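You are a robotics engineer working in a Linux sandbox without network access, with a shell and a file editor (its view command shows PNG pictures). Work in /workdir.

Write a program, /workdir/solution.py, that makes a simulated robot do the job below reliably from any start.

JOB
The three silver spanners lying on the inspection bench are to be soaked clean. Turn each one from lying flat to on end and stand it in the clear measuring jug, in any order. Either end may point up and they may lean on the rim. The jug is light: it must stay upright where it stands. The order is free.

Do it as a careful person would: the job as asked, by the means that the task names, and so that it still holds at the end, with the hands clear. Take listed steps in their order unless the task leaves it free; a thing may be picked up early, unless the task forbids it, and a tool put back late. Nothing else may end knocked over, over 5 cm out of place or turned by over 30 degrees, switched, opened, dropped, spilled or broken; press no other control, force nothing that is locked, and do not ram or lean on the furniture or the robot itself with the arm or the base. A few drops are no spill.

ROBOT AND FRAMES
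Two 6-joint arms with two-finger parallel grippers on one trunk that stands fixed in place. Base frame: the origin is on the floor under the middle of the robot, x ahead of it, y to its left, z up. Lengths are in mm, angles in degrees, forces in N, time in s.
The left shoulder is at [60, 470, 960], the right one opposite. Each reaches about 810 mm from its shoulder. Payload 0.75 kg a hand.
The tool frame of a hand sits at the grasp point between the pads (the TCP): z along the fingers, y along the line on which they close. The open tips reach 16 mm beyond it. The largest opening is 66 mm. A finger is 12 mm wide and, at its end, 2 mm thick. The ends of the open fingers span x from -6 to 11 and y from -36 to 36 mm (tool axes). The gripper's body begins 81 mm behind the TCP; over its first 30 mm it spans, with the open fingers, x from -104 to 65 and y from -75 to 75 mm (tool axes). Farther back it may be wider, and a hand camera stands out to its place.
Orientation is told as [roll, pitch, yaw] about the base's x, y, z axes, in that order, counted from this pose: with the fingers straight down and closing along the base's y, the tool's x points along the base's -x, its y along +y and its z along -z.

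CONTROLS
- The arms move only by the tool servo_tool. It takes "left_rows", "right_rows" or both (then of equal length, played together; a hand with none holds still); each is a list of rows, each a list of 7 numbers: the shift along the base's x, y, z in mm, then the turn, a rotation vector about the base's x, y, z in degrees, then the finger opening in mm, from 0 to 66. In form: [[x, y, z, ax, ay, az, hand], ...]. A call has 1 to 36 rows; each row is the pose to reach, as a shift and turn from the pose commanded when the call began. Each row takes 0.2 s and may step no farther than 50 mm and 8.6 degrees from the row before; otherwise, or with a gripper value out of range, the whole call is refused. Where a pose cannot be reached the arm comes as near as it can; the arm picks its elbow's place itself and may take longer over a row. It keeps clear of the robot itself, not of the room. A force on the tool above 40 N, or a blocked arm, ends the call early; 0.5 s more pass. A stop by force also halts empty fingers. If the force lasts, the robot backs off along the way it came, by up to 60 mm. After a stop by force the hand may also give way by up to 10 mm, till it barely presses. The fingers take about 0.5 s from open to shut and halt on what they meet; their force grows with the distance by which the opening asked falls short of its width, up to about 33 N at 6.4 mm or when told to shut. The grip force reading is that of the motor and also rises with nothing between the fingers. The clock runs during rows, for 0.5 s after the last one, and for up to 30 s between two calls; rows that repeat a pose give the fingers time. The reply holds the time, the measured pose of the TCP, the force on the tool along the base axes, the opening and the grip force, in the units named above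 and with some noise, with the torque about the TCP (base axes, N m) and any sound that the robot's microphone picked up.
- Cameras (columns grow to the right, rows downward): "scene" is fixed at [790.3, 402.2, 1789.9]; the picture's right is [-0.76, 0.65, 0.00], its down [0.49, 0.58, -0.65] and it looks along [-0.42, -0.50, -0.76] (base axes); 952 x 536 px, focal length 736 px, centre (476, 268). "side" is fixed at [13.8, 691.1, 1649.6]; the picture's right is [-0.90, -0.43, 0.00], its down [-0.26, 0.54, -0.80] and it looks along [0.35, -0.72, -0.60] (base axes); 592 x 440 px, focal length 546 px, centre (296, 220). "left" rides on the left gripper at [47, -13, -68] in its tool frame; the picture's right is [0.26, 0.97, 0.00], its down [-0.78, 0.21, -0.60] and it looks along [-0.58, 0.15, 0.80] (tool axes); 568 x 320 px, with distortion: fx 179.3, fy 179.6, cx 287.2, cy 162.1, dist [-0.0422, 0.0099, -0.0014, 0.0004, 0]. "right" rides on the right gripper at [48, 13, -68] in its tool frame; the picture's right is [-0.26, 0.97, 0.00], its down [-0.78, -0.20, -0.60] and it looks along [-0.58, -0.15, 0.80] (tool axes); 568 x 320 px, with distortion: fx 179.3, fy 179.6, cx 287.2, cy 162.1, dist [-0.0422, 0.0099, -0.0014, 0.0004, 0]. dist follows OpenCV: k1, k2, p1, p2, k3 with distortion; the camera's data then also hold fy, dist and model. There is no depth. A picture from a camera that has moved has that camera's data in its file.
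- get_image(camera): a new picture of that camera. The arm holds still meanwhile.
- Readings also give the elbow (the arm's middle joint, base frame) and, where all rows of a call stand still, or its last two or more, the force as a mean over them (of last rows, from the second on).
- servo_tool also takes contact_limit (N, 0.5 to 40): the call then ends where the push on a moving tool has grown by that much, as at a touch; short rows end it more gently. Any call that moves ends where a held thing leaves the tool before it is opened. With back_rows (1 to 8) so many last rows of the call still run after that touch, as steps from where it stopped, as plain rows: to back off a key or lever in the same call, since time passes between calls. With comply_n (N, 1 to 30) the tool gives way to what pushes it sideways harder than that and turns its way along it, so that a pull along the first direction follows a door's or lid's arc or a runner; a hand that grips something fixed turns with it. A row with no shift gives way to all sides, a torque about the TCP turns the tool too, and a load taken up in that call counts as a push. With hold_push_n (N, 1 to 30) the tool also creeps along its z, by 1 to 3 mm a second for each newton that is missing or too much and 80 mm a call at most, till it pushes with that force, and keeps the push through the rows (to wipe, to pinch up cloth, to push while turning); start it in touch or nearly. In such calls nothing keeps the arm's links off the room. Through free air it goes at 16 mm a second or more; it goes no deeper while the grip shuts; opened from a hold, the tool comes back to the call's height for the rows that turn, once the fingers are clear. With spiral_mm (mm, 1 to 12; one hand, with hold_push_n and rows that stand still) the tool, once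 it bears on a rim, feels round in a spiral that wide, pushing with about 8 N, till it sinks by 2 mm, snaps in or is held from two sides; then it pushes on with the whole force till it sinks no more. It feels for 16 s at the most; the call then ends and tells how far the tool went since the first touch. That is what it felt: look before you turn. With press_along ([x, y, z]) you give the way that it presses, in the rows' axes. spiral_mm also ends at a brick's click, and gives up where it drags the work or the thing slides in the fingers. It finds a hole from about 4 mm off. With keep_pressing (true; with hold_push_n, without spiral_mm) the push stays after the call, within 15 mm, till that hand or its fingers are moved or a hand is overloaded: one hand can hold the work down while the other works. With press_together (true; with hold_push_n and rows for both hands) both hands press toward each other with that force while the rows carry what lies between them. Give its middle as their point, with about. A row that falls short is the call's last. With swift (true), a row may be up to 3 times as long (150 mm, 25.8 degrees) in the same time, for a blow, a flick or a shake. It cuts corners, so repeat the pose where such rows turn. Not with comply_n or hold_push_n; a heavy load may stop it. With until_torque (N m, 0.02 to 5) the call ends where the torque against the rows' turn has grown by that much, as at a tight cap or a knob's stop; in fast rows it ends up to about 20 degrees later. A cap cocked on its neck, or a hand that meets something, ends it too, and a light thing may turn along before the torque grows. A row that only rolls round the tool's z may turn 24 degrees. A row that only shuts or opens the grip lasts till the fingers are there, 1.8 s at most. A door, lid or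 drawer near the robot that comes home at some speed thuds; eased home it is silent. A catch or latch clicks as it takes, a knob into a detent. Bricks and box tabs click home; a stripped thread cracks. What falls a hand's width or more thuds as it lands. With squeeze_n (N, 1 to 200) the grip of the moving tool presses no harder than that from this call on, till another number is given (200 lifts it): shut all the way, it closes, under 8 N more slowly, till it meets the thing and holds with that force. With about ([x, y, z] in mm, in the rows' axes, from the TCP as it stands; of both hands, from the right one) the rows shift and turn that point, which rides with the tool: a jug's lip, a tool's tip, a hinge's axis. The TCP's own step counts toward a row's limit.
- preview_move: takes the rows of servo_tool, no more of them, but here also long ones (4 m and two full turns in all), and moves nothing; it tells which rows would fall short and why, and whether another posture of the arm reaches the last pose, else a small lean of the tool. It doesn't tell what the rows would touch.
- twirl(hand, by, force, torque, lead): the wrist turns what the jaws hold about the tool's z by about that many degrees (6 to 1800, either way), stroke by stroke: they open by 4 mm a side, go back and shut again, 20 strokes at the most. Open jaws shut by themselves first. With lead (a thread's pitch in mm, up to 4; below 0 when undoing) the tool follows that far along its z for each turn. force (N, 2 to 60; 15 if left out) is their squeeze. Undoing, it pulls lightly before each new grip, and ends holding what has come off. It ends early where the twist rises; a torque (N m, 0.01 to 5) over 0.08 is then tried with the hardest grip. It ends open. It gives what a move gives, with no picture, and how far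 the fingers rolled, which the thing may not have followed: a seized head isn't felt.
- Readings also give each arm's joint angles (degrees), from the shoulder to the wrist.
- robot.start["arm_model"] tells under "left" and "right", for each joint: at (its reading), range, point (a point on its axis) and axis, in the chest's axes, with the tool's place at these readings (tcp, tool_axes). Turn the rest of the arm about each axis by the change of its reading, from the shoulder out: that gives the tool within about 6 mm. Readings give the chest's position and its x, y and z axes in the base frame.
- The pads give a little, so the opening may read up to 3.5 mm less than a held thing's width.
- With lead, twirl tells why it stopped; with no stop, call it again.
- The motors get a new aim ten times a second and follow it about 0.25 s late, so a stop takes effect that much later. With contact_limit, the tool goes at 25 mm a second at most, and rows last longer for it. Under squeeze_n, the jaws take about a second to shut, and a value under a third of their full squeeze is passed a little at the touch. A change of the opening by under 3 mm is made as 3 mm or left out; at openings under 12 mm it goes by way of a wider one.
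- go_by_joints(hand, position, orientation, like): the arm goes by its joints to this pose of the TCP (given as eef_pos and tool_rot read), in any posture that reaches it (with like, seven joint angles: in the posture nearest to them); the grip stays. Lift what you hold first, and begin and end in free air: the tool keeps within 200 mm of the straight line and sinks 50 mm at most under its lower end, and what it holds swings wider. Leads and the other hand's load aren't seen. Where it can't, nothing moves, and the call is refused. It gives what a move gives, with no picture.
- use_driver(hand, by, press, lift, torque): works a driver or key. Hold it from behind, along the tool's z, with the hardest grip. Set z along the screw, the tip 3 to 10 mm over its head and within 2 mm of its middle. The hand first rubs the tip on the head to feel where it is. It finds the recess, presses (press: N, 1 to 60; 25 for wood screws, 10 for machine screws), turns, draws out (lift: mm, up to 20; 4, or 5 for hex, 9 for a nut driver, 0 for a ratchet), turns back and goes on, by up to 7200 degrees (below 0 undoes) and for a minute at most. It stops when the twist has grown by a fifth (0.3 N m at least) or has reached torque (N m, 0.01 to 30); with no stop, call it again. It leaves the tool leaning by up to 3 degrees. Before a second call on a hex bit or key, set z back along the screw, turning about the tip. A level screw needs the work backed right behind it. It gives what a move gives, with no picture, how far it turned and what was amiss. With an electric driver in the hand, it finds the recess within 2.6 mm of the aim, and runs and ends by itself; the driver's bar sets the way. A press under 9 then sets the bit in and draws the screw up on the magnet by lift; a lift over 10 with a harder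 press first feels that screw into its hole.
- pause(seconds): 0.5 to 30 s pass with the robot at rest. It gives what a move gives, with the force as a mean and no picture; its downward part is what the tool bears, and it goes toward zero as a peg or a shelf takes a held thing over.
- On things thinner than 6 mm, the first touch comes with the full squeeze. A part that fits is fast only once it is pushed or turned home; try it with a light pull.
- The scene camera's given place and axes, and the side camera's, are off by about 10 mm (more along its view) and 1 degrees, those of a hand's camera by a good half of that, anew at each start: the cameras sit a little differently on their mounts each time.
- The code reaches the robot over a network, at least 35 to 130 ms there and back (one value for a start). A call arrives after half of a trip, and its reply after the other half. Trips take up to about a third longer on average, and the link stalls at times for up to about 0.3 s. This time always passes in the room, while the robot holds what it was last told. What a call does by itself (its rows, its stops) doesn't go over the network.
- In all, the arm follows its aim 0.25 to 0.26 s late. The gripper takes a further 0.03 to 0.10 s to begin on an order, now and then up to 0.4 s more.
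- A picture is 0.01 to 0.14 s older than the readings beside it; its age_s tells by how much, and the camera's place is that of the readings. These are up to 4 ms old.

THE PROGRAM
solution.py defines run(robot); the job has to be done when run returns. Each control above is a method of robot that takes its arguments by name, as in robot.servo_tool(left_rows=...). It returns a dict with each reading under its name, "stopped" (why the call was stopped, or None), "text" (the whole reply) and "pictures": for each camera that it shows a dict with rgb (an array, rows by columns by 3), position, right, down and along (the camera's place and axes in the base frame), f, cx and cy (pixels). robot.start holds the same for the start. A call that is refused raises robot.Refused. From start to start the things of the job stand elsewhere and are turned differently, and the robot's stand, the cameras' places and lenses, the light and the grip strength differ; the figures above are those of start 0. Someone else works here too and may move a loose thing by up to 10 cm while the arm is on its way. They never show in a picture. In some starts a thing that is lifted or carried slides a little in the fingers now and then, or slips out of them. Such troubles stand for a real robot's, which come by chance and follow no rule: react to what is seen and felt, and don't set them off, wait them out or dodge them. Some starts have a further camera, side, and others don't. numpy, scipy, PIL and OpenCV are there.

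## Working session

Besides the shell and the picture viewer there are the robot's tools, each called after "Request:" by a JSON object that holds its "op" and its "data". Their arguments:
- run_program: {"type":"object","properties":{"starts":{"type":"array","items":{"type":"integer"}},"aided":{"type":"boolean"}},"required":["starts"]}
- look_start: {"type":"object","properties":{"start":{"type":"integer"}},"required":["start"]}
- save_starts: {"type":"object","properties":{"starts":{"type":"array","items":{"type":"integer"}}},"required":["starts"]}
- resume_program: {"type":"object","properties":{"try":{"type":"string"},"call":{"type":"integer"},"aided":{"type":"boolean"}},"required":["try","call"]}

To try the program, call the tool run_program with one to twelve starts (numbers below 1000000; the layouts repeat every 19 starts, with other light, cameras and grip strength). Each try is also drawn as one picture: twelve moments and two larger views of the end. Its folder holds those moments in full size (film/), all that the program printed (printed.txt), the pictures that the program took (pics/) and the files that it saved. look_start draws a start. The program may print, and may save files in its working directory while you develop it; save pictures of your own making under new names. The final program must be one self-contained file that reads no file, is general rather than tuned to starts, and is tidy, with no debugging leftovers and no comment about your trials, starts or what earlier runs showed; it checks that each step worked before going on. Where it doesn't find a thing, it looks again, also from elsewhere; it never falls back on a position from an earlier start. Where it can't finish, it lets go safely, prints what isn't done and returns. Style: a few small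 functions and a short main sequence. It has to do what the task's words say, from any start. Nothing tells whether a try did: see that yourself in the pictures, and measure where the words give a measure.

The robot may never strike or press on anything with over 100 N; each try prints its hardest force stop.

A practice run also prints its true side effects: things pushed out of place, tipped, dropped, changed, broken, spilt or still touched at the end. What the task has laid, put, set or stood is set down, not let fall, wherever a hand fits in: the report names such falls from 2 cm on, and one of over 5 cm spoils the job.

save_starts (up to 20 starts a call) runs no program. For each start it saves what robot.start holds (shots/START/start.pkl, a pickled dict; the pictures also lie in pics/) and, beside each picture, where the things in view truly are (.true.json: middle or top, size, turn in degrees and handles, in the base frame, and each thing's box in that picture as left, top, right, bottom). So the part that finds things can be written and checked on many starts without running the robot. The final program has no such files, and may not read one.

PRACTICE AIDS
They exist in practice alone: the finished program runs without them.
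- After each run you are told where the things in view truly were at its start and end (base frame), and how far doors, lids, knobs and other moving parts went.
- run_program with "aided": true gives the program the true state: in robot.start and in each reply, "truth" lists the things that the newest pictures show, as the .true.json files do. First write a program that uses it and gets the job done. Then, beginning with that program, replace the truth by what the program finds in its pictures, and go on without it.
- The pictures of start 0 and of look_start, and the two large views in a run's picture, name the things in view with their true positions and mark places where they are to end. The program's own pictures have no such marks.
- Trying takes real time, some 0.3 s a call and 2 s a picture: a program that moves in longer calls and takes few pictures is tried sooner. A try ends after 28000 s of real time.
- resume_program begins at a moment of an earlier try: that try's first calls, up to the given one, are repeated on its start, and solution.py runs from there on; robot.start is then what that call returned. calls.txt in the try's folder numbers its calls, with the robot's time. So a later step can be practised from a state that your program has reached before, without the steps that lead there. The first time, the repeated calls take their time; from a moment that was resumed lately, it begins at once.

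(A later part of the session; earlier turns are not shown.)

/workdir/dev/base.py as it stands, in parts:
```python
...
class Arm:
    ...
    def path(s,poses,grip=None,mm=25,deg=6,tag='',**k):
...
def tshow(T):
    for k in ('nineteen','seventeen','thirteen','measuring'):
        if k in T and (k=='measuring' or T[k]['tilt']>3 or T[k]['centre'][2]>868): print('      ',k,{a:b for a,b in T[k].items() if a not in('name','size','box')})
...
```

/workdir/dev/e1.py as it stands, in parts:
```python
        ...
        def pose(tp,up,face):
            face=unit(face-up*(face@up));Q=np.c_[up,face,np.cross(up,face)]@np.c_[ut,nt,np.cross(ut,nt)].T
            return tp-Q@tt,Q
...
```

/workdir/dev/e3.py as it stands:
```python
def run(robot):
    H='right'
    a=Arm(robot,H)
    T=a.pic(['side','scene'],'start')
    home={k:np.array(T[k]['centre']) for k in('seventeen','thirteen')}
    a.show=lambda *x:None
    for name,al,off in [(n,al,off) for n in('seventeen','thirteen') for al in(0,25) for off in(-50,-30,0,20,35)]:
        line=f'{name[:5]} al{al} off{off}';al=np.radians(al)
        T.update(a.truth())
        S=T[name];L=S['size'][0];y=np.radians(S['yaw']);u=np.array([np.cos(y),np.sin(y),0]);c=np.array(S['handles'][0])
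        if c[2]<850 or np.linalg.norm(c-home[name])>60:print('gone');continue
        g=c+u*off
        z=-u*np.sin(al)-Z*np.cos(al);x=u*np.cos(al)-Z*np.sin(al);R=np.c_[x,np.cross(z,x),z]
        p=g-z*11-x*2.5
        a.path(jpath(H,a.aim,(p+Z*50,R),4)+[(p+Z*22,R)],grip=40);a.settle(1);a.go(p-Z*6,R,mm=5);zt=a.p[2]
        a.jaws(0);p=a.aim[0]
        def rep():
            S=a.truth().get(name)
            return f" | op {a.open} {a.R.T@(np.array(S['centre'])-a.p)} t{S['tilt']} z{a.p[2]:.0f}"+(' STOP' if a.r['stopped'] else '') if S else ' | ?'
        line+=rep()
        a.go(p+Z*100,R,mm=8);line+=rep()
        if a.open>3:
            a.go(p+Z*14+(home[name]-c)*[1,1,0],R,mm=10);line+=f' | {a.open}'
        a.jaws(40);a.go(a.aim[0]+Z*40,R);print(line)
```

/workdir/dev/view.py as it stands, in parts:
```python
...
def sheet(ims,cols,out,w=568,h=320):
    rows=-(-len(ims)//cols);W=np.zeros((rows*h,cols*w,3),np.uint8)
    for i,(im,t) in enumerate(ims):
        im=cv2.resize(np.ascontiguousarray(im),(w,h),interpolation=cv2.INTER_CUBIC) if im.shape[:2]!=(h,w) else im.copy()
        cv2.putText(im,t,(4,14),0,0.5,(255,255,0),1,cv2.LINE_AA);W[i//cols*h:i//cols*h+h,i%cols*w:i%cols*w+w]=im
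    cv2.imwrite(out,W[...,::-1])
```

```bash
cd /workdir; for d in $(ls -d runs/* | tail -3); do echo $d; cat $d/printed.txt; done
```

```text
runs/006_start0
seven al0 off-50 | op 16.0 [52.8 -0.6 12.1] t1 z878 | op 16.0 [52.7  2.4 13.4] t0 z963 | 16.0
seven al0 off-30 | op 16.3 [31.9 -1.1 12.4] t1 z878 | op 16.3 [31.4 -1.2 12.9] t1 z972 | 16.3
seven al0 off0 | op 17.0 [ 1.7 -2.9 14.4] t1 z879 | op 17.0 [ 2.4 -3.3 15.3] t1 z959 | 17.0
seven al0 off20 | op 0.0 [-16.2   2.4  21.7] t1 z886 | op 0.0 [-18.8   0.4  93.7] t1 z959
seven al0 off35 | op 18.6 [-32.   -3.6  16.9] t1 z881 | op 0.0 [-27.4  -9.5  30.1] t1 z896 STOP
seven al25 off-50 | op 16.0 [51.6  2.2 -6.4] t1 z882 | op 0.0 [69.5  7.1 51.8] t1 z940 STOP
seven al25 off-30 | op 26.2 [33.8  1.5  3.9] t1 z883 STOP | op 16.3 [34.5  0.4  4.9] t1 z962 | 16.3
seven al25 off0 | op 17.0 [ 6.   2.4 17.5] t1 z883 | op 0.0 [23.3 -0.4 52.4] t1 z922 STOP
seven al25 off20 | op 17.9 [-13.1   1.3  26.6] t1 z883 | op 17.6 [-9.2 -0.6 28.1] t3 z944 | 17.6
seven al25 off35 | op 18.6 [-26.5   1.2  33.7] t1 z883 | op 18.6 [-25.6  -1.   33. ] t2 z946 | 18.6
thirt al0 off-50 | op 11.8 [53.1 -0.8 12.7] t1 z878 | op 11.8 [53.8 -0.7 12.7] t2 z949 | 11.8
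thirt al0 off-30 | op 12.2 [33.1 -1.5 13.1] t1 z878 | op 12.2 [33.7 -1.4 13.8] t1 z953 | 12.2
thirt al0 off0 | op 12.5 [ 2.9 -2.4 15.9] t1 z880 | op 12.5 [ 3.5 -3.2 16. ] t1 z953 | 12.5
thirt al0 off20 | op 13.4 [-17.9  -3.4  14. ] t1 z878 | op 13.4 [-18.1  -4.2  14.2] t2 z952 | 13.4
thirt al0 off35 | op 13.8 [-32.9  -3.2  14. ] t1 z878 | op 13.8 [-31.4  -4.5  13.6] t1 z950 | 13.8
thirt al25 off-50 | op 12.2 [51.9  2.5 -5.2] t1 z883 | op 12.2 [52.3  1.9 -3.7] t2 z939 | 12.2
thirt al25 off-30 | op 13.4 [34.3  2.6  4. ] t1 z883 STOP | op 12.2 [34.7  0.1  4.3] t1 z964 | 12.2
thirt al25 off0 | op 12.5 [ 6.3  2.8 17.5] t1 z882 | op 12.5 [ 7.  -0.2 17.9] t1 z947 | 12.5
thirt al25 off20 | op 29.8 [-11.6   5.2  26.6] t1 z883 STOP | op 13.1 [-10.7  -0.2  27.4] t1 z966 | 13.1
thirt al25 off35 | op 30.7 [-26.8   3.5  34.7] t1 z883 STOP | op 13.8 [-25.6  -1.4  34.3] t1 z966 | 13.8
runs/006_start3
seven al0 off-50 | op 16.3 [53.6 -1.9 10.1] t1 z875 | op 16.3 [53.3 -1.4 11.3] t2 z943 | 16.3
seven al0 off-30 | op 16.7 [33.3 -2.8 10.2] t1 z876 | op 16.7 [33.1 -1.7 11.2] t2 z951 | 16.7
seven al0 off0 | op 17.3 [ 1.6 -3.6 10.7] t1 z876 | op 17.3 [ 2.9 -3.2 15.1] t2 z954 | 17.3
seven al0 off20 | op 18.0 [-18.   -5.1  11.1] t1 z876 | op 18.0 [-18.1  -2.9  11.2] t2 z952 | 18.0
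seven al0 off35 | op 19.0 [-33.2  -4.7  11.2] t1 z876 | op 0.0 [-31.4  -4.6  35.3] t1 z901 STOP
seven al25 off-50 | op 27.9 [ 49.5 -10.4  -6.4] t1 z881 STOP | op 16.3 [51.3 -4.4 -5.8] t1 z965 | 16.3
seven al25 off-30 | op 16.7 [31.7 -8.1  2.1] t1 z881 | op 16.7 [33.3 -5.5  3.3] t1 z946 | 16.7
seven al25 off0 | op 30.9 [  5.5 -14.2  15.7] t1 z882 STOP | op 17.0 [ 5.6 -6.8 16. ] t1 z967 | 17.0
seven al25 off20 | op 18.0 [-13.4 -11.5  25.2] t1 z882 | op 18.0 [-11.   -8.   27.2] t5 z966 | 18.0
seven al25 off35 | op 33.0 [-29.4 -16.4  33.1] t1 z882 STOP | op 19.0 [-24.5  -9.   38.5] t10 z969 | 19.0
thirt al0 off-50 | op 11.9 [53.1 -2.2 11. ] t1 z876 | op 11.9 [53.3 -2.  11.8] t3 z942 | 11.9
thirt al0 off-30 | op 12.2 [33.6 -3.  11.3] t1 z876 | op 12.2 [33.7 -3.4 11.9] t1 z951 | 12.2
thirt al0 off0 | op 12.9 [ 4.  -4.7 11.6] t1 z876 | op 12.9 [ 5.  -2.8 13.9] t2 z950 | 12.9
thirt al0 off20 | op 13.6 [-17.4  -5.5  11.9] t1 z876 | op 13.6 [-17.4  -3.6  11.6] t1 z952 | 13.6
thirt al0 off35 | op 14.6 [-32.9  -6.9  12.3] t1 z876 | op 0.0 [-33.4  -6.6  42.4] t1 z908 STOP
thirt al25 off-50 | op 20.7 [ 51.2 -10.4  -5.8] t1 z882 STOP | op 0.0 [63.8 11.8 84.4] t1 z967 STOP
thirt al25 off-30 | op 26.5 [ 33.8 -11.4   3.2] t1 z881 STOP | op 12.2 [33.9 -6.2  3.9] t1 z965 | 12.2
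thirt al25 off0 | op 34.3 [  5.3 -17.1  17.6] t1 z882 STOP | op 12.9 [ 7.  -8.1 17.7] t1 z968 | 12.9
thirt al25 off20 | op 38.8 [-13.6 -16.5  26.1] t1 z882 STOP | op 13.6 [-12.2  -9.8  26.7] t1 z968 | 13.6
thirt al25 off35 | op 39.8 [-27.8 -20.2  33.7] t1 z882 STOP | op 14.3 [-25.9 -11.4  33.8] t1 z969 | 14.3
runs/006_start9
seven al0 off-50 | op 16.0 [51.7  1.   8.5] t1 z874 | op 16.0 [53.2  1.   9.5] t2 z951 | 16.0
seven al0 off-30 | op 16.6 [33.1  0.7  8.9] t1 z874 | op 16.6 [33.6 -0.1  9.1] t1 z954 | 16.6
seven al0 off0 | op 0.0 [ 2.2  1.3 15.9] t1 z881 | op 0.0 [ 0.3 -0.7 90.2] t1 z955
seven al0 off20 | op 18.2 [-17.2  -1.   12.9] t1 z878 | op 18.0 [-17.2  -0.6  13.3] t2 z951 | 18.0
seven al0 off35 | op 19.1 [-32.8  -0.8  13.1] t1 z878 | op 18.9 [-30.7  -0.8  23.8] t15 z953 | 18.9
seven al25 off-50 | op 16.0 [ 46.1  -0.8 -10.5] t1 z876 | op 16.0 [46.8 -0.2 -8.4] t3 z939 | 16.0
seven al25 off-30 | op 16.4 [30.7 -1.7 -2.1] t1 z876 | op 16.4 [31.7 -0.8 -1.3] t2 z946 | 16.4
seven al25 off0 | op 16.9 [ 3.2 -2.8 11.3] t1 z876 | op 16.9 [ 4.1 -2.4 11.1] t2 z948 | 16.9
seven al25 off20 | op 18.0 [-16.2  -3.3  20.8] t2 z876 | op 17.8 [-16.2  -3.   19.3] t4 z946 | 17.8
seven al25 off35 | op 19.1 [-30.2  -3.7  27.6] t1 z877 | op 18.9 [-30.5  -2.4  25.1] t2 z945 | 18.9
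thirt al0 off-50 | op 11.9 [51.6  2.3  9.1] t1 z874 | op 11.9 [52.   1.6  9.6] t3 z941 | 11.9
thirt al0 off-30 | op 12.2 [32.4  0.1 10. ] t1 z874 | op 12.2 [32.4  0.7  9.8] t2 z954 | 12.2
thirt al0 off0 | op 12.8 [ 2.3 -0.7 12.9] t1 z877 | op 12.8 [ 3.4  0.3 13.2] t2 z953 | 12.8
thirt al0 off20 | op 13.5 [-18.6  -1.2  10.5] t1 z874 | op 13.5 [-17.5  -0.5  10.6] t2 z951 | 13.5
thirt al0 off35 | op 14.2 [-31.9  -1.5  10.6] t1 z874 | op 14.0 [-31.4  -1.5   9.4] t2 z952 | 14.0
thirt al25 off-50 | op 11.9 [48.8 -0.8 -9.8] t1 z877 | op 11.9 [50.4 -0.1 -8.8] t2 z943 | 11.9
thirt al25 off-30 | op 12.1 [30.2 -2.  -0.2] t1 z877 | op 12.1 [31.5 -1.2 -0. ] t2 z946 | 12.1
thirt al25 off0 | op 12.8 [ 2.9 -3.2 13.3] t1 z877 | op 12.6 [ 3.6 -2.9 12.6] t2 z947 | 12.6
thirt al25 off20 | op 13.3 [-14.2  -4.8  22.3] t4 z878 | op 13.3 [-14.7  -3.9  20. ] t5 z946 | 13.3
thirt al25 off35 | op 14.4 [-28.8  -4.6  29.8] t1 z878 | op 14.2 [-29.4  -3.6  27.1] t2 z948 | 14.0
```

```bash
cd /workdir; cat > dev/data.py <<'E'
import pickle,json,glob,numpy as np
def load(s):
    d=pickle.load(open(f'/workdir/shots/{s}/start.pkl','rb'));T={}
    for f in glob.glob(f'/workdir/shots/{s}/pics/*.true.json'):
        for t in json.load(open(f))['things']: T[t['name'].split()[0]]=t
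    return d,T
ALL=list(range(20))+list(range(100,120))+list(range(5000,5020))
def proj(c,P):
    Q=(P-c['position'])@np.c_[c['right'],c['down'],c['along']]
    x,y=Q[...,0]/Q[...,2],Q[...,1]/Q[...,2]
    if 'dist' in c:
        k1,k2,p1,p2,_=c['dist'];r=x*x+y*y;g=1+k1*r+k2*r*r
        x,y=x*g+2*p1*x*y+p2*(r+2*x*x),y*g+p1*(r+2*y*y)+2*p2*x*y
    return np.stack([c['cx']+c['f']*x,c['cy']+c.get('fy',c['f'])*y],-1)
E
python3 - <<'E'
import sys;sys.path.insert(0,'dev')
from data import *;import cv2
ims=[]
for s in (19,4):
    d,T=load(s);c=d['pictures']['scene'];C=np.array(T['seventeen']['centre'])
    a,b=np.meshgrid(np.arange(-140,140,1/3),np.arange(-110,110,1/3))
    P=np.stack([C[0]-b,C[1]-a,0*a+868],-1)
    uv=proj(c,P).astype(np.float32)
    im=cv2.remap(c['rgb'],uv[...,0],uv[...,1],cv2.INTER_CUBIC)
    im[::30,::3]=255,0,0;im[::3,::30]=255,0,0
    ims.append(im)
cv2.imwrite('/tmp/m0.png',np.hstack(ims)[...,::-1])
E
```

```text
(no output)
```

View /tmp/m0.png

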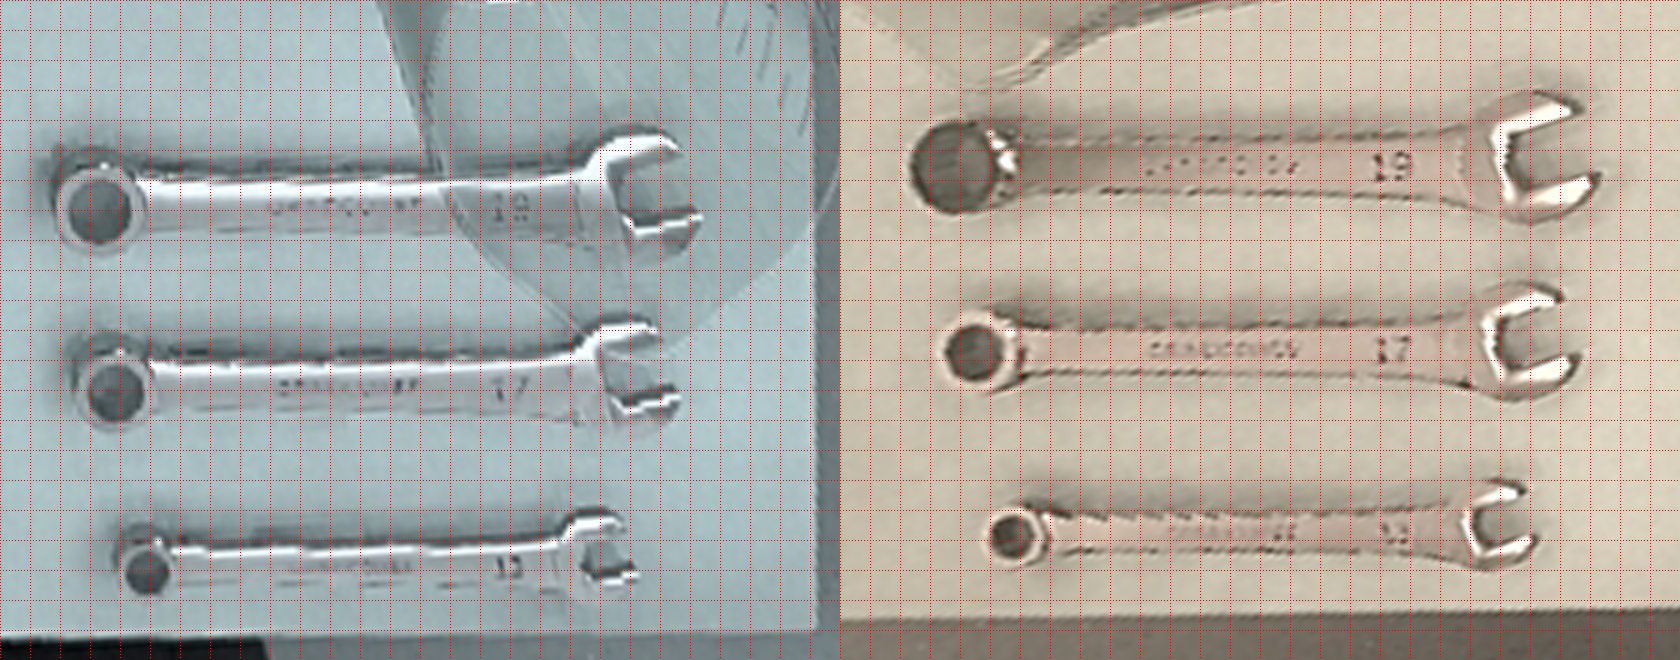

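```bash
cd /workdir; cat > dev/vis.py <<'E'
import cv2
import numpy as np
from scipy.spatial.transform import Rotation

BENCH = 860.0
UP = np.array([0.0, 0.0, 1.0])
JUG_HEIGHT, JUG_FOOT, JUG_RIM = 145.0, 50.0, 59.0
LENGTHS = {13: 175.0, 17: 202.0, 19: 216.0}


def frame(shift=(0, 0, 0), turn=(0, 0, 0)):
    """Poses (4 x 4) from shifts and rotation vectors in degrees."""
    shift, turn = np.broadcast_arrays(np.asarray(shift, float), np.asarray(turn, float))
    out = np.zeros(shift.shape[:-1] + (4, 4))
    out[..., :3, :3] = Rotation.from_rotvec(np.radians(turn).reshape(-1, 3)).as_matrix().reshape(shift.shape + (3,))
    out[..., :3, 3], out[..., 3, 3] = shift, 1
    return out


def vec(x=0, y=0, z=0):
    return np.stack(np.broadcast_arrays(x, y, z), -1).astype(float)


def place(pose, points):
    return points @ np.swapaxes(pose[..., :3, :3], -1, -2) + pose[..., None, :3, 3]


def strokes(points, step):
    """Cuts a polyline into short pieces of equal length."""
    points = np.asarray(points, float)
    run = np.r_[0, np.cumsum(np.linalg.norm(np.diff(points, axis=0), axis=1))]
    cuts = np.linspace(0, run[-1], max(2, round(run[-1] / step) + 1))
    line = np.stack([np.interp(cuts, run, column) for column in points.T], 1)
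    return np.stack([line[:-1], line[1:]], 1)


def arc(centre, radius, first=0, last=360):
    angle = np.radians(np.linspace(first, last, 60))
    return centre + radius * vec(np.cos(angle), np.sin(angle))


def spanner_outline(size):
    half, ring, head = LENGTHS[size] / 2, 0.7 * size + 1.4, 1.14 * size
    along = np.linspace(2 * ring - half, half - 1.85 * head, 8)
    width = size * np.array([0.48, 0.48, 0.49, 0.5, 0.52, 0.55, 0.61, 0.76])
    jaw = frame((half - 0.95 * head, 0.1 * size, 0), (0, 0, 15))
    shank = [strokes(vec(along, side * width), 7) for side in (1, -1)]
    rings = [strokes(arc((ring - half, 0, 0), radius), 4) for radius in (ring, 0.55 * size)]
    fork = [strokes(place(jaw, line), 4) for side in (1, -1) for line in
            (arc((0, 0, 0), head, side * 35, side * 130), vec([-0.2 * size, 0.9 * size], side * size / 2))]
    return [np.concatenate(part) for part in (shank, rings, fork)]


def jug_outline(eye):
    """Rim, foot and flanks of the jug as seen from a point in its own frame."""
    parts = [strokes(arc((0, 0, JUG_HEIGHT), JUG_RIM), 7), strokes(arc((0, 0, 2), JUG_FOOT), 7)]
    slant = (JUG_FOOT + (JUG_RIM - JUG_FOOT) * eye[2] / JUG_HEIGHT) / max(np.hypot(*eye[:2]), 1)
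    if slant < 0.95:
        for angle in np.arctan2(eye[1], eye[0]) + np.arccos(slant) * np.array([1, -1]):
            out = vec(np.cos(angle), np.sin(angle))
            parts.append(strokes([out * JUG_FOOT, out * JUG_RIM + UP * JUG_HEIGHT], 7))
    return parts


class View:
    """A picture with its camera, ready for matching outlines against its edges."""

    def __init__(self, picture):
        self.lens, self.rgb = picture, picture["rgb"]
        self.pose = frame(picture["position"])
        self.pose[:3, :3] = np.c_[picture["right"], picture["down"], picture["along"]]
        grey = cv2.GaussianBlur(self.rgb.astype(np.float32).mean(2), (0, 0), 0.6)
        gx, gy = cv2.Scharr(grey, -1, 1, 0) / 32, cv2.Scharr(grey, -1, 0, 1) / 32
        power = gx * gx + gy * gy
        self.noise = np.percentile(power, 30)
        edges = np.dstack([gy * gy - gx * gx, -2 * gx * gy]) / (power + EPS * self.noise + 0.3)[..., None]
        self.maps = {}
        self.edges = edges

    def project(self, points):
        x, y, z = np.moveaxis((points - self.pose[:3, 3]) @ self.pose[:3, :3], -1, 0)
        x, y = np.where(z > 5, x, 1e3) / np.maximum(z, 5), y / np.maximum(z, 5)
        k1, k2, p1, p2 = self.lens.get("dist", np.zeros(4))[:4]
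        r = np.minimum(x * x + y * y, 6)
        bulge = 1 + k1 * r + k2 * r * r + 2 * p1 * y + 2 * p2 * x
        return (self.lens["cx"] + self.lens["f"] * (x * bulge + p2 * r),
                self.lens["cy"] + self.lens.get("fy", self.lens["f"]) * (y * bulge + p1 * r))

    def match(self, poses, parts, blur):
        """For each pose and part: how well the picture's edges run along the outline."""
        if blur not in self.maps:
            self.maps[blur] = (cv2.GaussianBlur(self.edges, (0, 0), blur) - DOG*cv2.GaussianBlur(self.edges, (0, 0), 3*blur))
        u, v = self.project(place(poses, np.concatenate(parts).reshape(-1, 3)))
        du, dv = u[:, 1::2] - u[:, ::2], v[:, 1::2] - v[:, ::2]
        seen = cv2.remap(self.maps[blur], np.float32(u[:, ::2] + du / 2 - 0.5), np.float32(v[:, ::2] + dv / 2 - 0.5), cv2.INTER_LINEAR)
        fit = (seen[..., 0] * (du * du - dv * dv) + seen[..., 1] * 2 * du * dv) / (du * du + dv * dv + 1e-6)
        return np.stack([piece.mean(1) for piece in np.split(fit, np.cumsum([len(p) for p in parts])[:-1], 1)], 1)
EPS=8;DOG=0.7

def search(score, spread, blurs, count=600, seed=0):
    """Narrows a random cloud of parameters down on the best score."""
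    rng = np.random.default_rng(seed)
    cloud = rng.normal(size=(count * 4, len(spread)))
    for blur in blurs:
        value = score(cloud * spread, blur) - 0.004 / blur * (cloud ** 2).sum(1)
        best = cloud[np.argsort(-value)[:count // 12]]
        a, b, c = best[rng.integers(len(best), size=(3, count))]
        cloud = np.r_[best, a + (b - c) * rng.uniform(0.1, 0.7, (count, 1)) + rng.normal(size=a.shape) * 0.02*blur]
    return best[0] * spread, value.max()


def draw(view, im, pose, parts, col=(255, 0, 0), k=1):
    u, v = view.project(place(pose, np.concatenate(parts).reshape(-1, 3)))
    P = (np.c_[u, v].reshape(-1, 2, 2) * k - 0.5)
    for a, b in P:
        if np.abs(np.r_[a, b]).max() < 5000:
            cv2.line(im, tuple((16 * (a * .8 + b * .2)).astype(int)), tuple((16 * (a * .2 + b * .8)).astype(int)), col, 1, cv2.LINE_AA, 4)
E
cat > dev/cal.py <<'E'
import sys;sys.path.insert(0,'/workdir/dev')
from data import *;from vis import *;from view import sheet
import vis
np.set_printoptions(precision=2,suppress=True,linewidth=200)
NAMES={13:'thirteen',17:'seventeen',19:'nineteen'}
def true_poses(T):
    S={n:frame(T[k]['centre'],(0,0,T[k]['yaw']))@frame((0,-1,1)) for n,k in NAMES.items() if k in T}
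    J=frame(T['measuring']['centre'],(0,0,T['measuring']['yaw']))@frame((-15,0,-72))
    return S,J
def calib(view,T):
    S,J=true_poses(T);C=frame(S[19][:3,3])
    C[:3,:3]=view.pose[:3,:3]
    items=[(S[n],spanner_outline(n)) for n in S]+[(J,jug_outline((np.linalg.inv(J)@view.pose)[:3,3]))]
    err=lambda x:C@frame(x[...,:3],x[...,3:])@np.linalg.inv(C)
    def score(x,b):
        E=err(x);return sum(view.match(E@P,o,b).mean(1) for P,o in items)/4
    x,v=search(score,np.array([20,20,30,1.3,1.3,1.3]),[5,5,4,3,3,2,2,2,1.5,1.5,1,1,1,1,1,1],400)
    view.pose=np.linalg.inv(err(x))@view.pose
    return x,v,items
if __name__=='__main__':
    out={};X=[]
    for s in ALL:
        d,T=load(s)
        for c in('scene','side'):
            V=View(d['pictures'][c]);x,v,items=calib(V,T);out[s,c]=V.pose;X.append(np.r_[x,v,V.noise])
    pickle.dump(out,open('dev/calib.pkl','wb'));X=np.array(X)
    print(X[::2].std(0),np.abs(X[::2]).max(0),X[::2].min(0),X[::2].mean(0),X[1::2].mean(0),sep='\n')
E
time python3 dev/cal.py
cat > dev/shapes.py <<'E'
from cal import *
K=pickle.load(open('/workdir/dev/calib.pkl','rb'))
def boxe(lo,hi):
    import itertools
    C=np.array(list(itertools.product(*zip(lo,hi))),float)
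    return [strokes([C[i],C[j]],10) for i in range(8) for j in range(i) if (C[i]!=C[j]).sum()==1]
press=boxe((-55,-55,0),(55,145,22))+boxe((-30,65,22),(30,125,240))+boxe((-30,-30,170),(30,65,240))+[strokes([(0,0,100),(0,0,290)],10),strokes([(42,35,210),(42,77,430)],10)]
ims=[]
for s in(19,10,6,14):
    d,T=load(s);V=View(d['pictures']['scene']);V.pose=K[s,'scene'];S,J=true_poses(T)
    im=cv2.resize(V.rgb,None,fx=2,fy=2,interpolation=cv2.INTER_CUBIC)
    for n in S:draw(V,im,S[n],spanner_outline(n),k=2)
    draw(V,im,J,jug_outline((np.linalg.inv(J)@V.pose)[:3,3])+[strokes([(58,0,125),(85,0,125),(96,0,113),(92,0,40)],7)],k=2)
    P=J@frame((-140,290,0));draw(V,im,P,press,(255,255,0),k=2)
    u,v=V.project(place(J,np.array([[-70,160,100.]])));u=int(np.clip(u[0]*2-450,0,1904-900));v=int(np.clip(v[0]*2-330,0,1072-660))
    ims.append((im[v:v+660,u:u+900],str(s)))
sheet(ims,2,'/tmp/m0.png',900,660)
E
python3 dev/shapes.py
```

```text
[14.01 12.26 14.74  0.8   0.59  0.61  0.03  0.22]
[41.45 35.11 33.39  1.9   2.01  1.79  0.35  0.86]
[-41.45 -35.11 -33.39  -1.73  -0.95  -1.79   0.23   0.09]
[-0.49 -3.84  2.35  0.22  0.47 -0.19  0.3   0.36]
[-0.8   0.12  1.76  0.16  0.36 -0.25  0.32  0.47]
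real	0m51.343s
user	0m50.651s
sys	0m1.024s
```

View /tmp/m0.png

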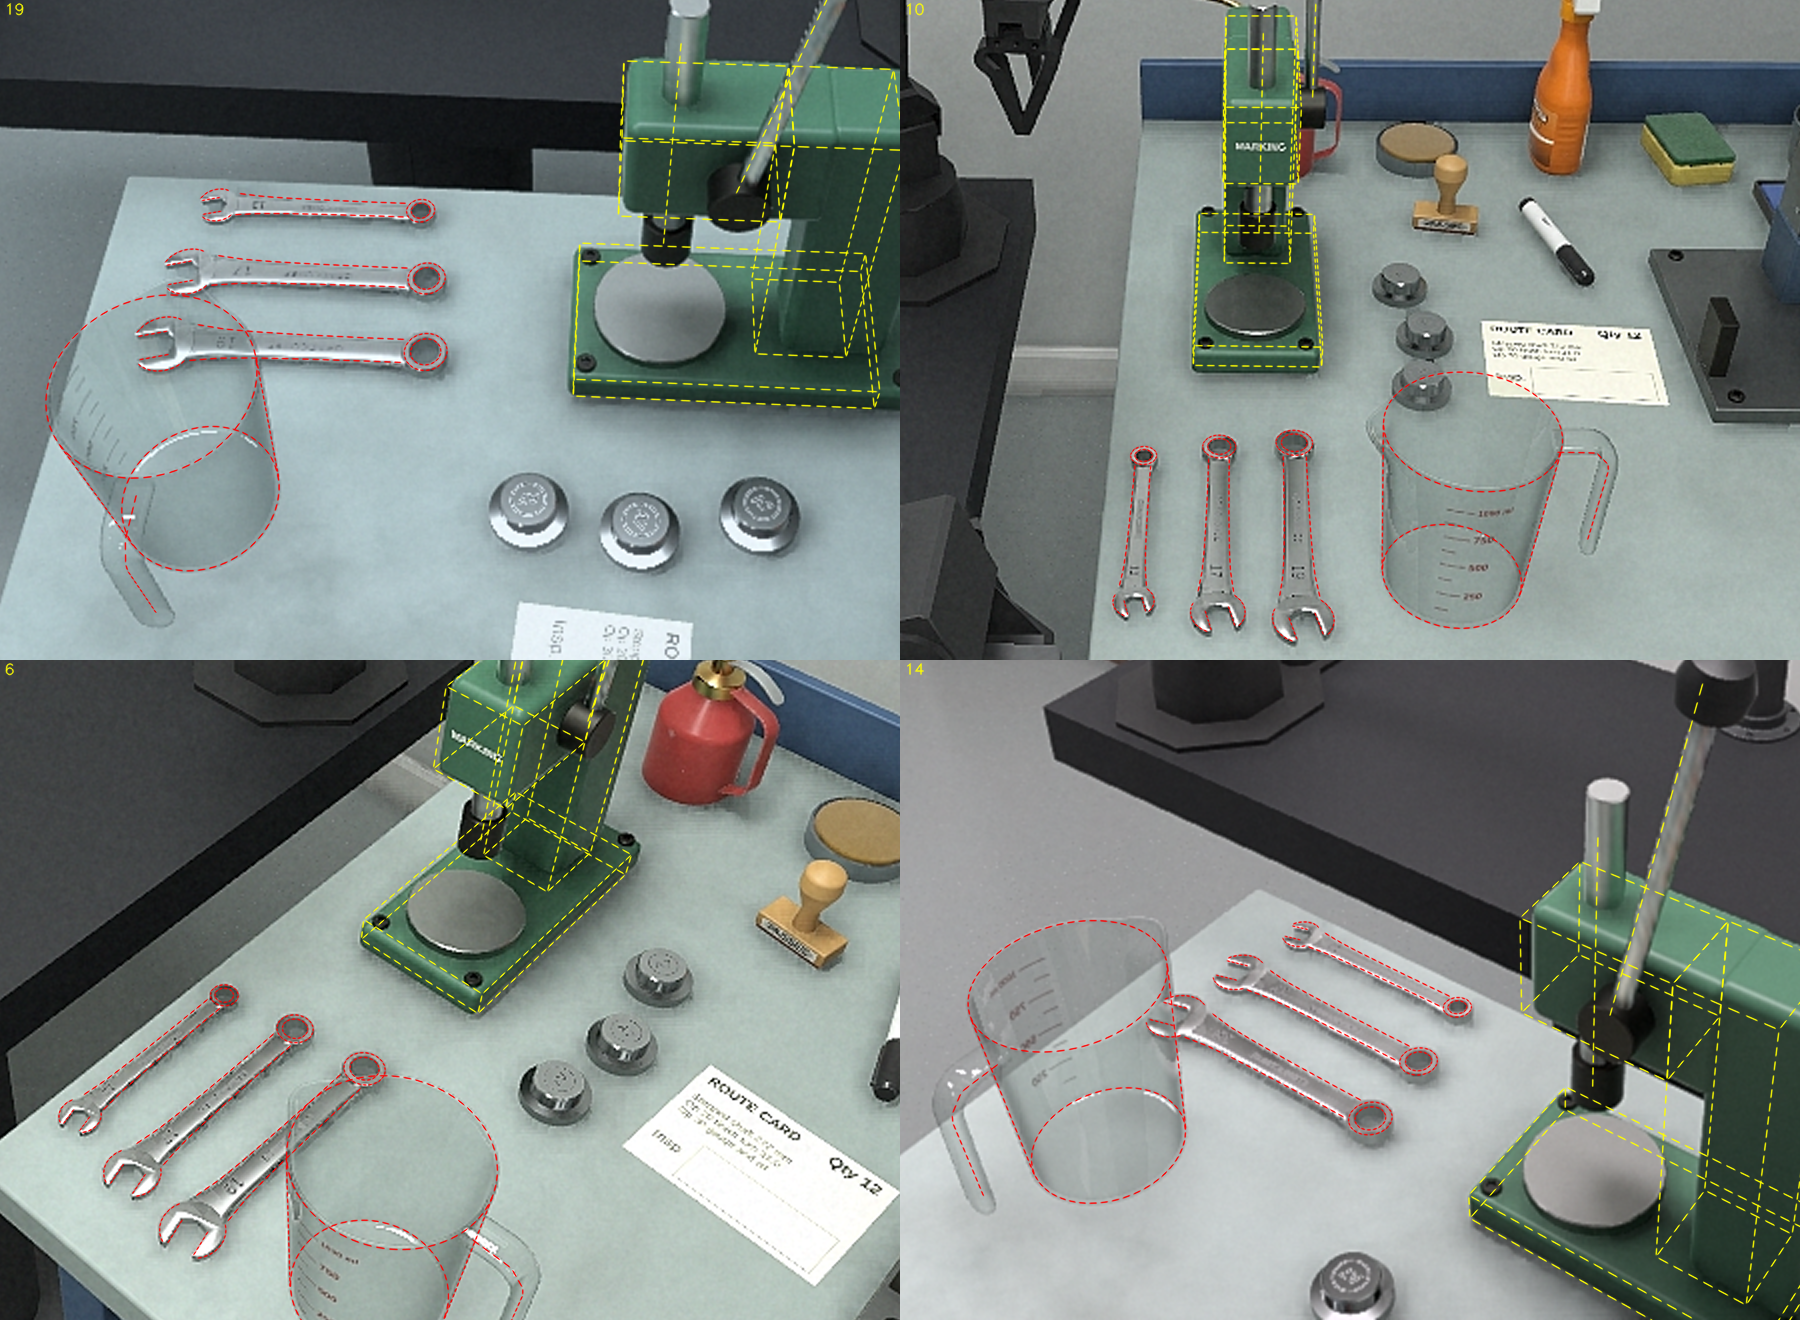

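```bash
cd /workdir; cat > dev/shapes2.py <<'E'
from cal import *
import itertools
K=pickle.load(open('/workdir/dev/calib.pkl','rb'))
def boxe(lo,hi,T=np.eye(4)):
    C=np.array(list(itertools.product(*zip(lo,hi))),float)
    return [strokes(place(T,np.array([C[i],C[j]])),5) for i in range(8) for j in range(i) if (C[i]!=C[j]).sum()==1]
def tool(d,h):
    T=frame(d[h+'_eef_pos']);T[:3,:3]=Rotation.from_euler('xyz',d[h+'_tool_rot'],degrees=True).as_matrix()@np.diag([-1,1,-1]);return T
fing=[strokes([(-20,s*33,-55),(-2,s*33,16),(7,s*33,16),(25,s*33,-55)],5) for s in(1,-1)]
rail=boxe((-14,-75,-108),(19,75,-81))
cam=boxe((-21,-21,-12),(21,21,12),frame((-82,0,-122),(0,25,0)))
rest=boxe((-10,-10,-10),(10,10,10),frame((54,0,-77),(0,-36,0)))+boxe((-22,-22,-200),(22,22,-108))
ims=[]
for s,h,c in((10,'left','scene'),(11,'right','scene'),(8,'right','scene'),(0,'right','side'),(7,'left','scene'),(3,'right','scene')):
    d,T=load(s);V=View(d['pictures'][c]);V.pose=K[s,c];P=tool(d,h)
    x,v=search(lambda x,b:V.match(P@frame(x[:,:3],x[:,3:]),[np.concatenate(p) for p in(fing,rail,cam)],b)@[2,1,1],np.array([10,10,10,2,2,2]),[5,4,3,3,2,2,2,1.5,1.5,1.5]);P=P@frame(x[:3],x[3:])
    im=(255*(cv2.resize(V.rgb,None,fx=3,fy=3,interpolation=cv2.INTER_CUBIC)/255)**.6).astype(np.uint8)
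    draw(V,im,P,fing+rail+cam+rest,k=3);im=np.pad(im,((300,300),(300,300),(0,0)))
    u,v=V.project(place(P,np.array([[-20,0,-75.]])));u=int(u[0]*3+50);v=int(v[0]*3+50)
    ims.append((im[v:v+500,u:u+500],str(s)))
sheet(ims,3,'/tmp/m0.png',500,500)
L=pickle.load(open('runs/004_start0/log.pkl','rb'));ims=[]
for i in (1,35):
    e=L[i];V=View(e['pic']);P=frame(e['p']);P[:3,:3]=e['R'];w=e['open']/2
    im=(255*(cv2.resize(V.rgb,None,fx=3,fy=3,interpolation=cv2.INTER_CUBIC)/255)**.5).astype(np.uint8)
    draw(V,im,P,[strokes([(-20,s*w,-55),(-2,s*w,16),(7,s*w,16),(25,s*w,-55)],5) for s in(1,-1)],k=3)
    ims.append((im[300:960,500:1400],str(i)));print(np.linalg.inv(P)@V.pose)
sheet(ims,2,'/tmp/m1.png',900,660)
E
python3 dev/shapes2.py
```

```text
[[ -0.25  -0.78  -0.58  46.61]
 [  0.97  -0.2   -0.15  11.81]
 [  0.    -0.6    0.8  -67.82]
 [  0.     0.     0.     1.  ]]
[[ -0.25  -0.78  -0.58  48.21]
 [  0.97  -0.21  -0.15  11.87]
 [ -0.    -0.6    0.8  -68.41]
 [  0.     0.     0.     1.  ]]
```

View /tmp/m0.png

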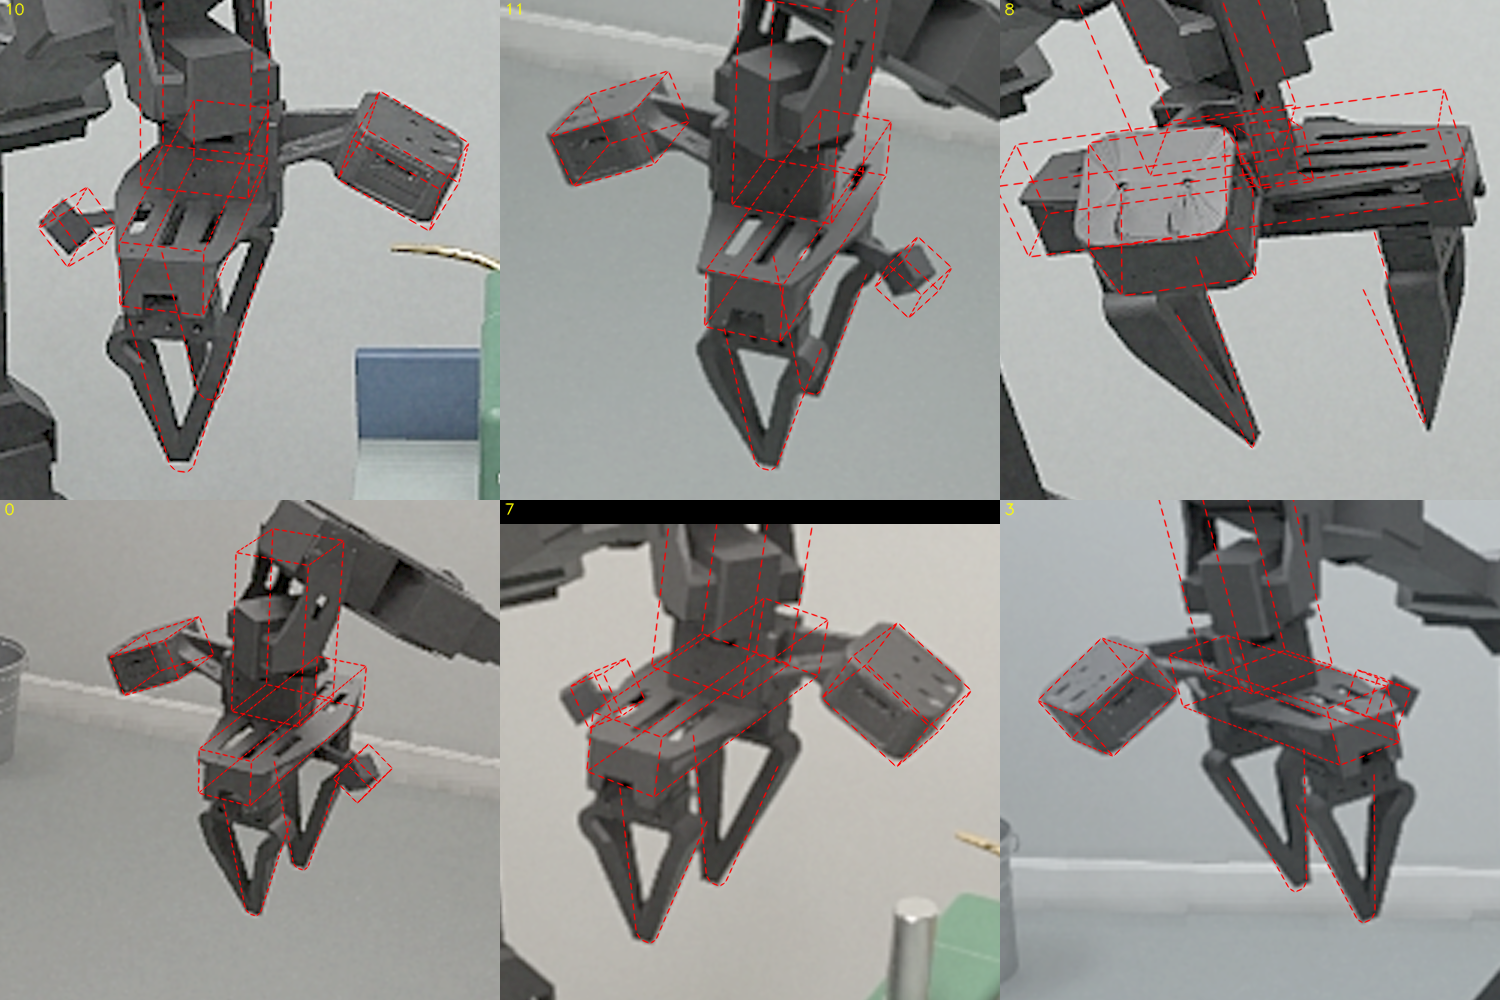

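View /tmp/m1.png

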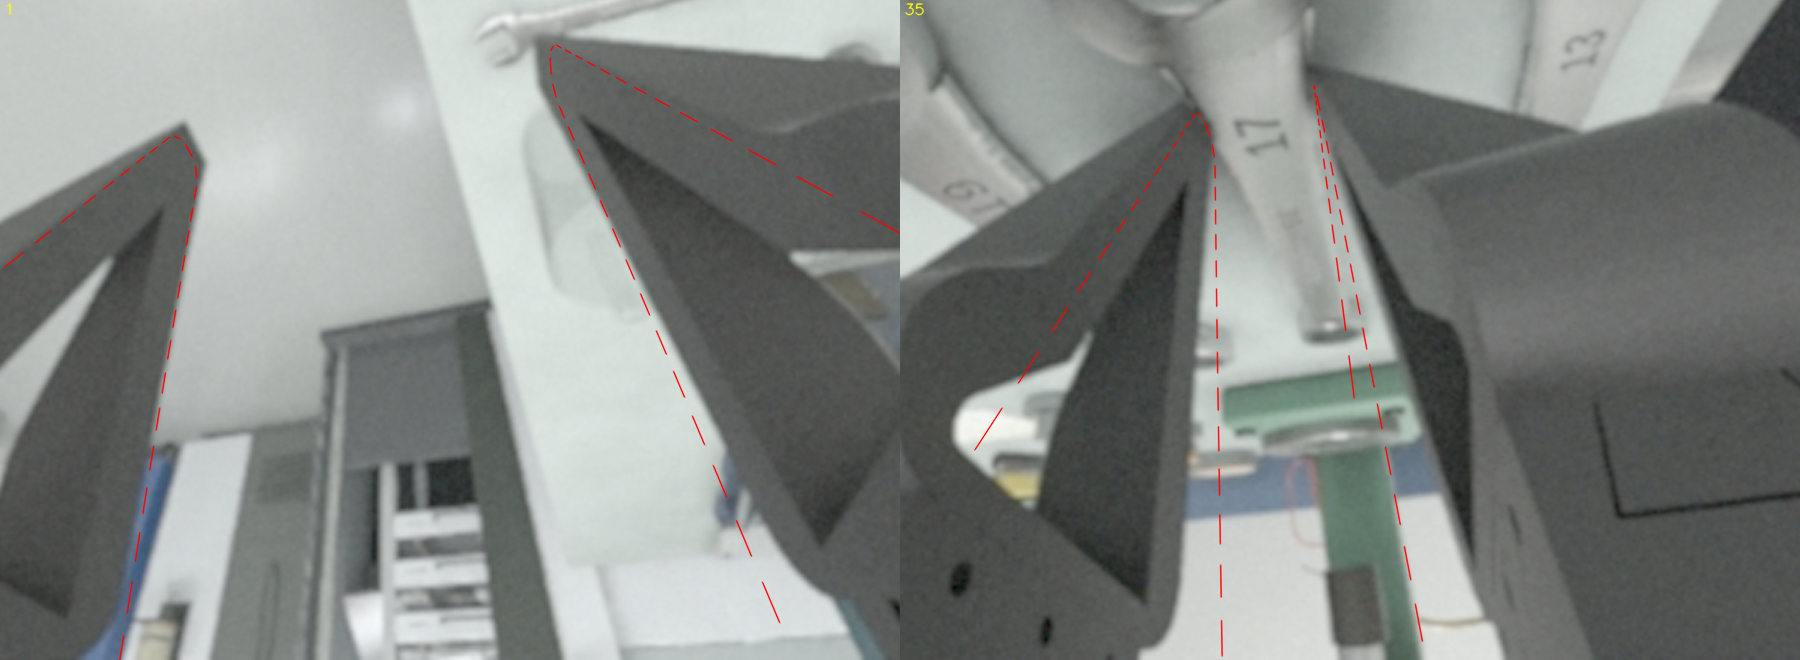

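```bash
cd /workdir; python3 - <<'E'
import sys;sys.path.insert(0,'dev')
from cal import *
ims=[]
for h in('left','right'):
    A=[];M=[]
    for s in ALL:
        d,T=load(s);g=d['pictures'][h]['rgb'].mean(2);A.append(g<0.35*np.percentile(g,90))
        P=frame(d[h+'_eef_pos']);P[:3,:3]=Rotation.from_euler('xyz',d[h+'_tool_rot'],degrees=True).as_matrix()@np.diag([-1,1,-1])
        c=d['pictures'][h];M.append(np.r_[(np.linalg.inv(P)@np.r_[c['position'],1])[:3],P[:3,:3].T@c['along']*57,c['f'],c['cx'],c['cy'],c['dist'][0]*100])
    print(np.mean(M,0),np.std(M,0))
    ims.append((cv2.applyColorMap((np.mean(A,0)*255).astype(np.uint8),cv2.COLORMAP_JET),h))
for s in (1,2,4,7):ims.append((load(s)[0]['pictures']['right']['rgb'],str(s)))
sheet(ims,3,'/tmp/m0.png')
E
```

```text
[ 47.55 -12.5  -67.75 -32.87   8.72  45.75 179.3  287.2  162.1   -4.22] [0.48 0.42 0.67 0.04 0.06 0.03 0.   0.   0.   0.  ]
[ 47.64  12.46 -67.91 -32.87  -8.69  45.75 179.3  287.2  162.1   -4.22] [0.9  0.83 0.27 0.05 0.06 0.03 0.   0.   0.   0.  ]
```

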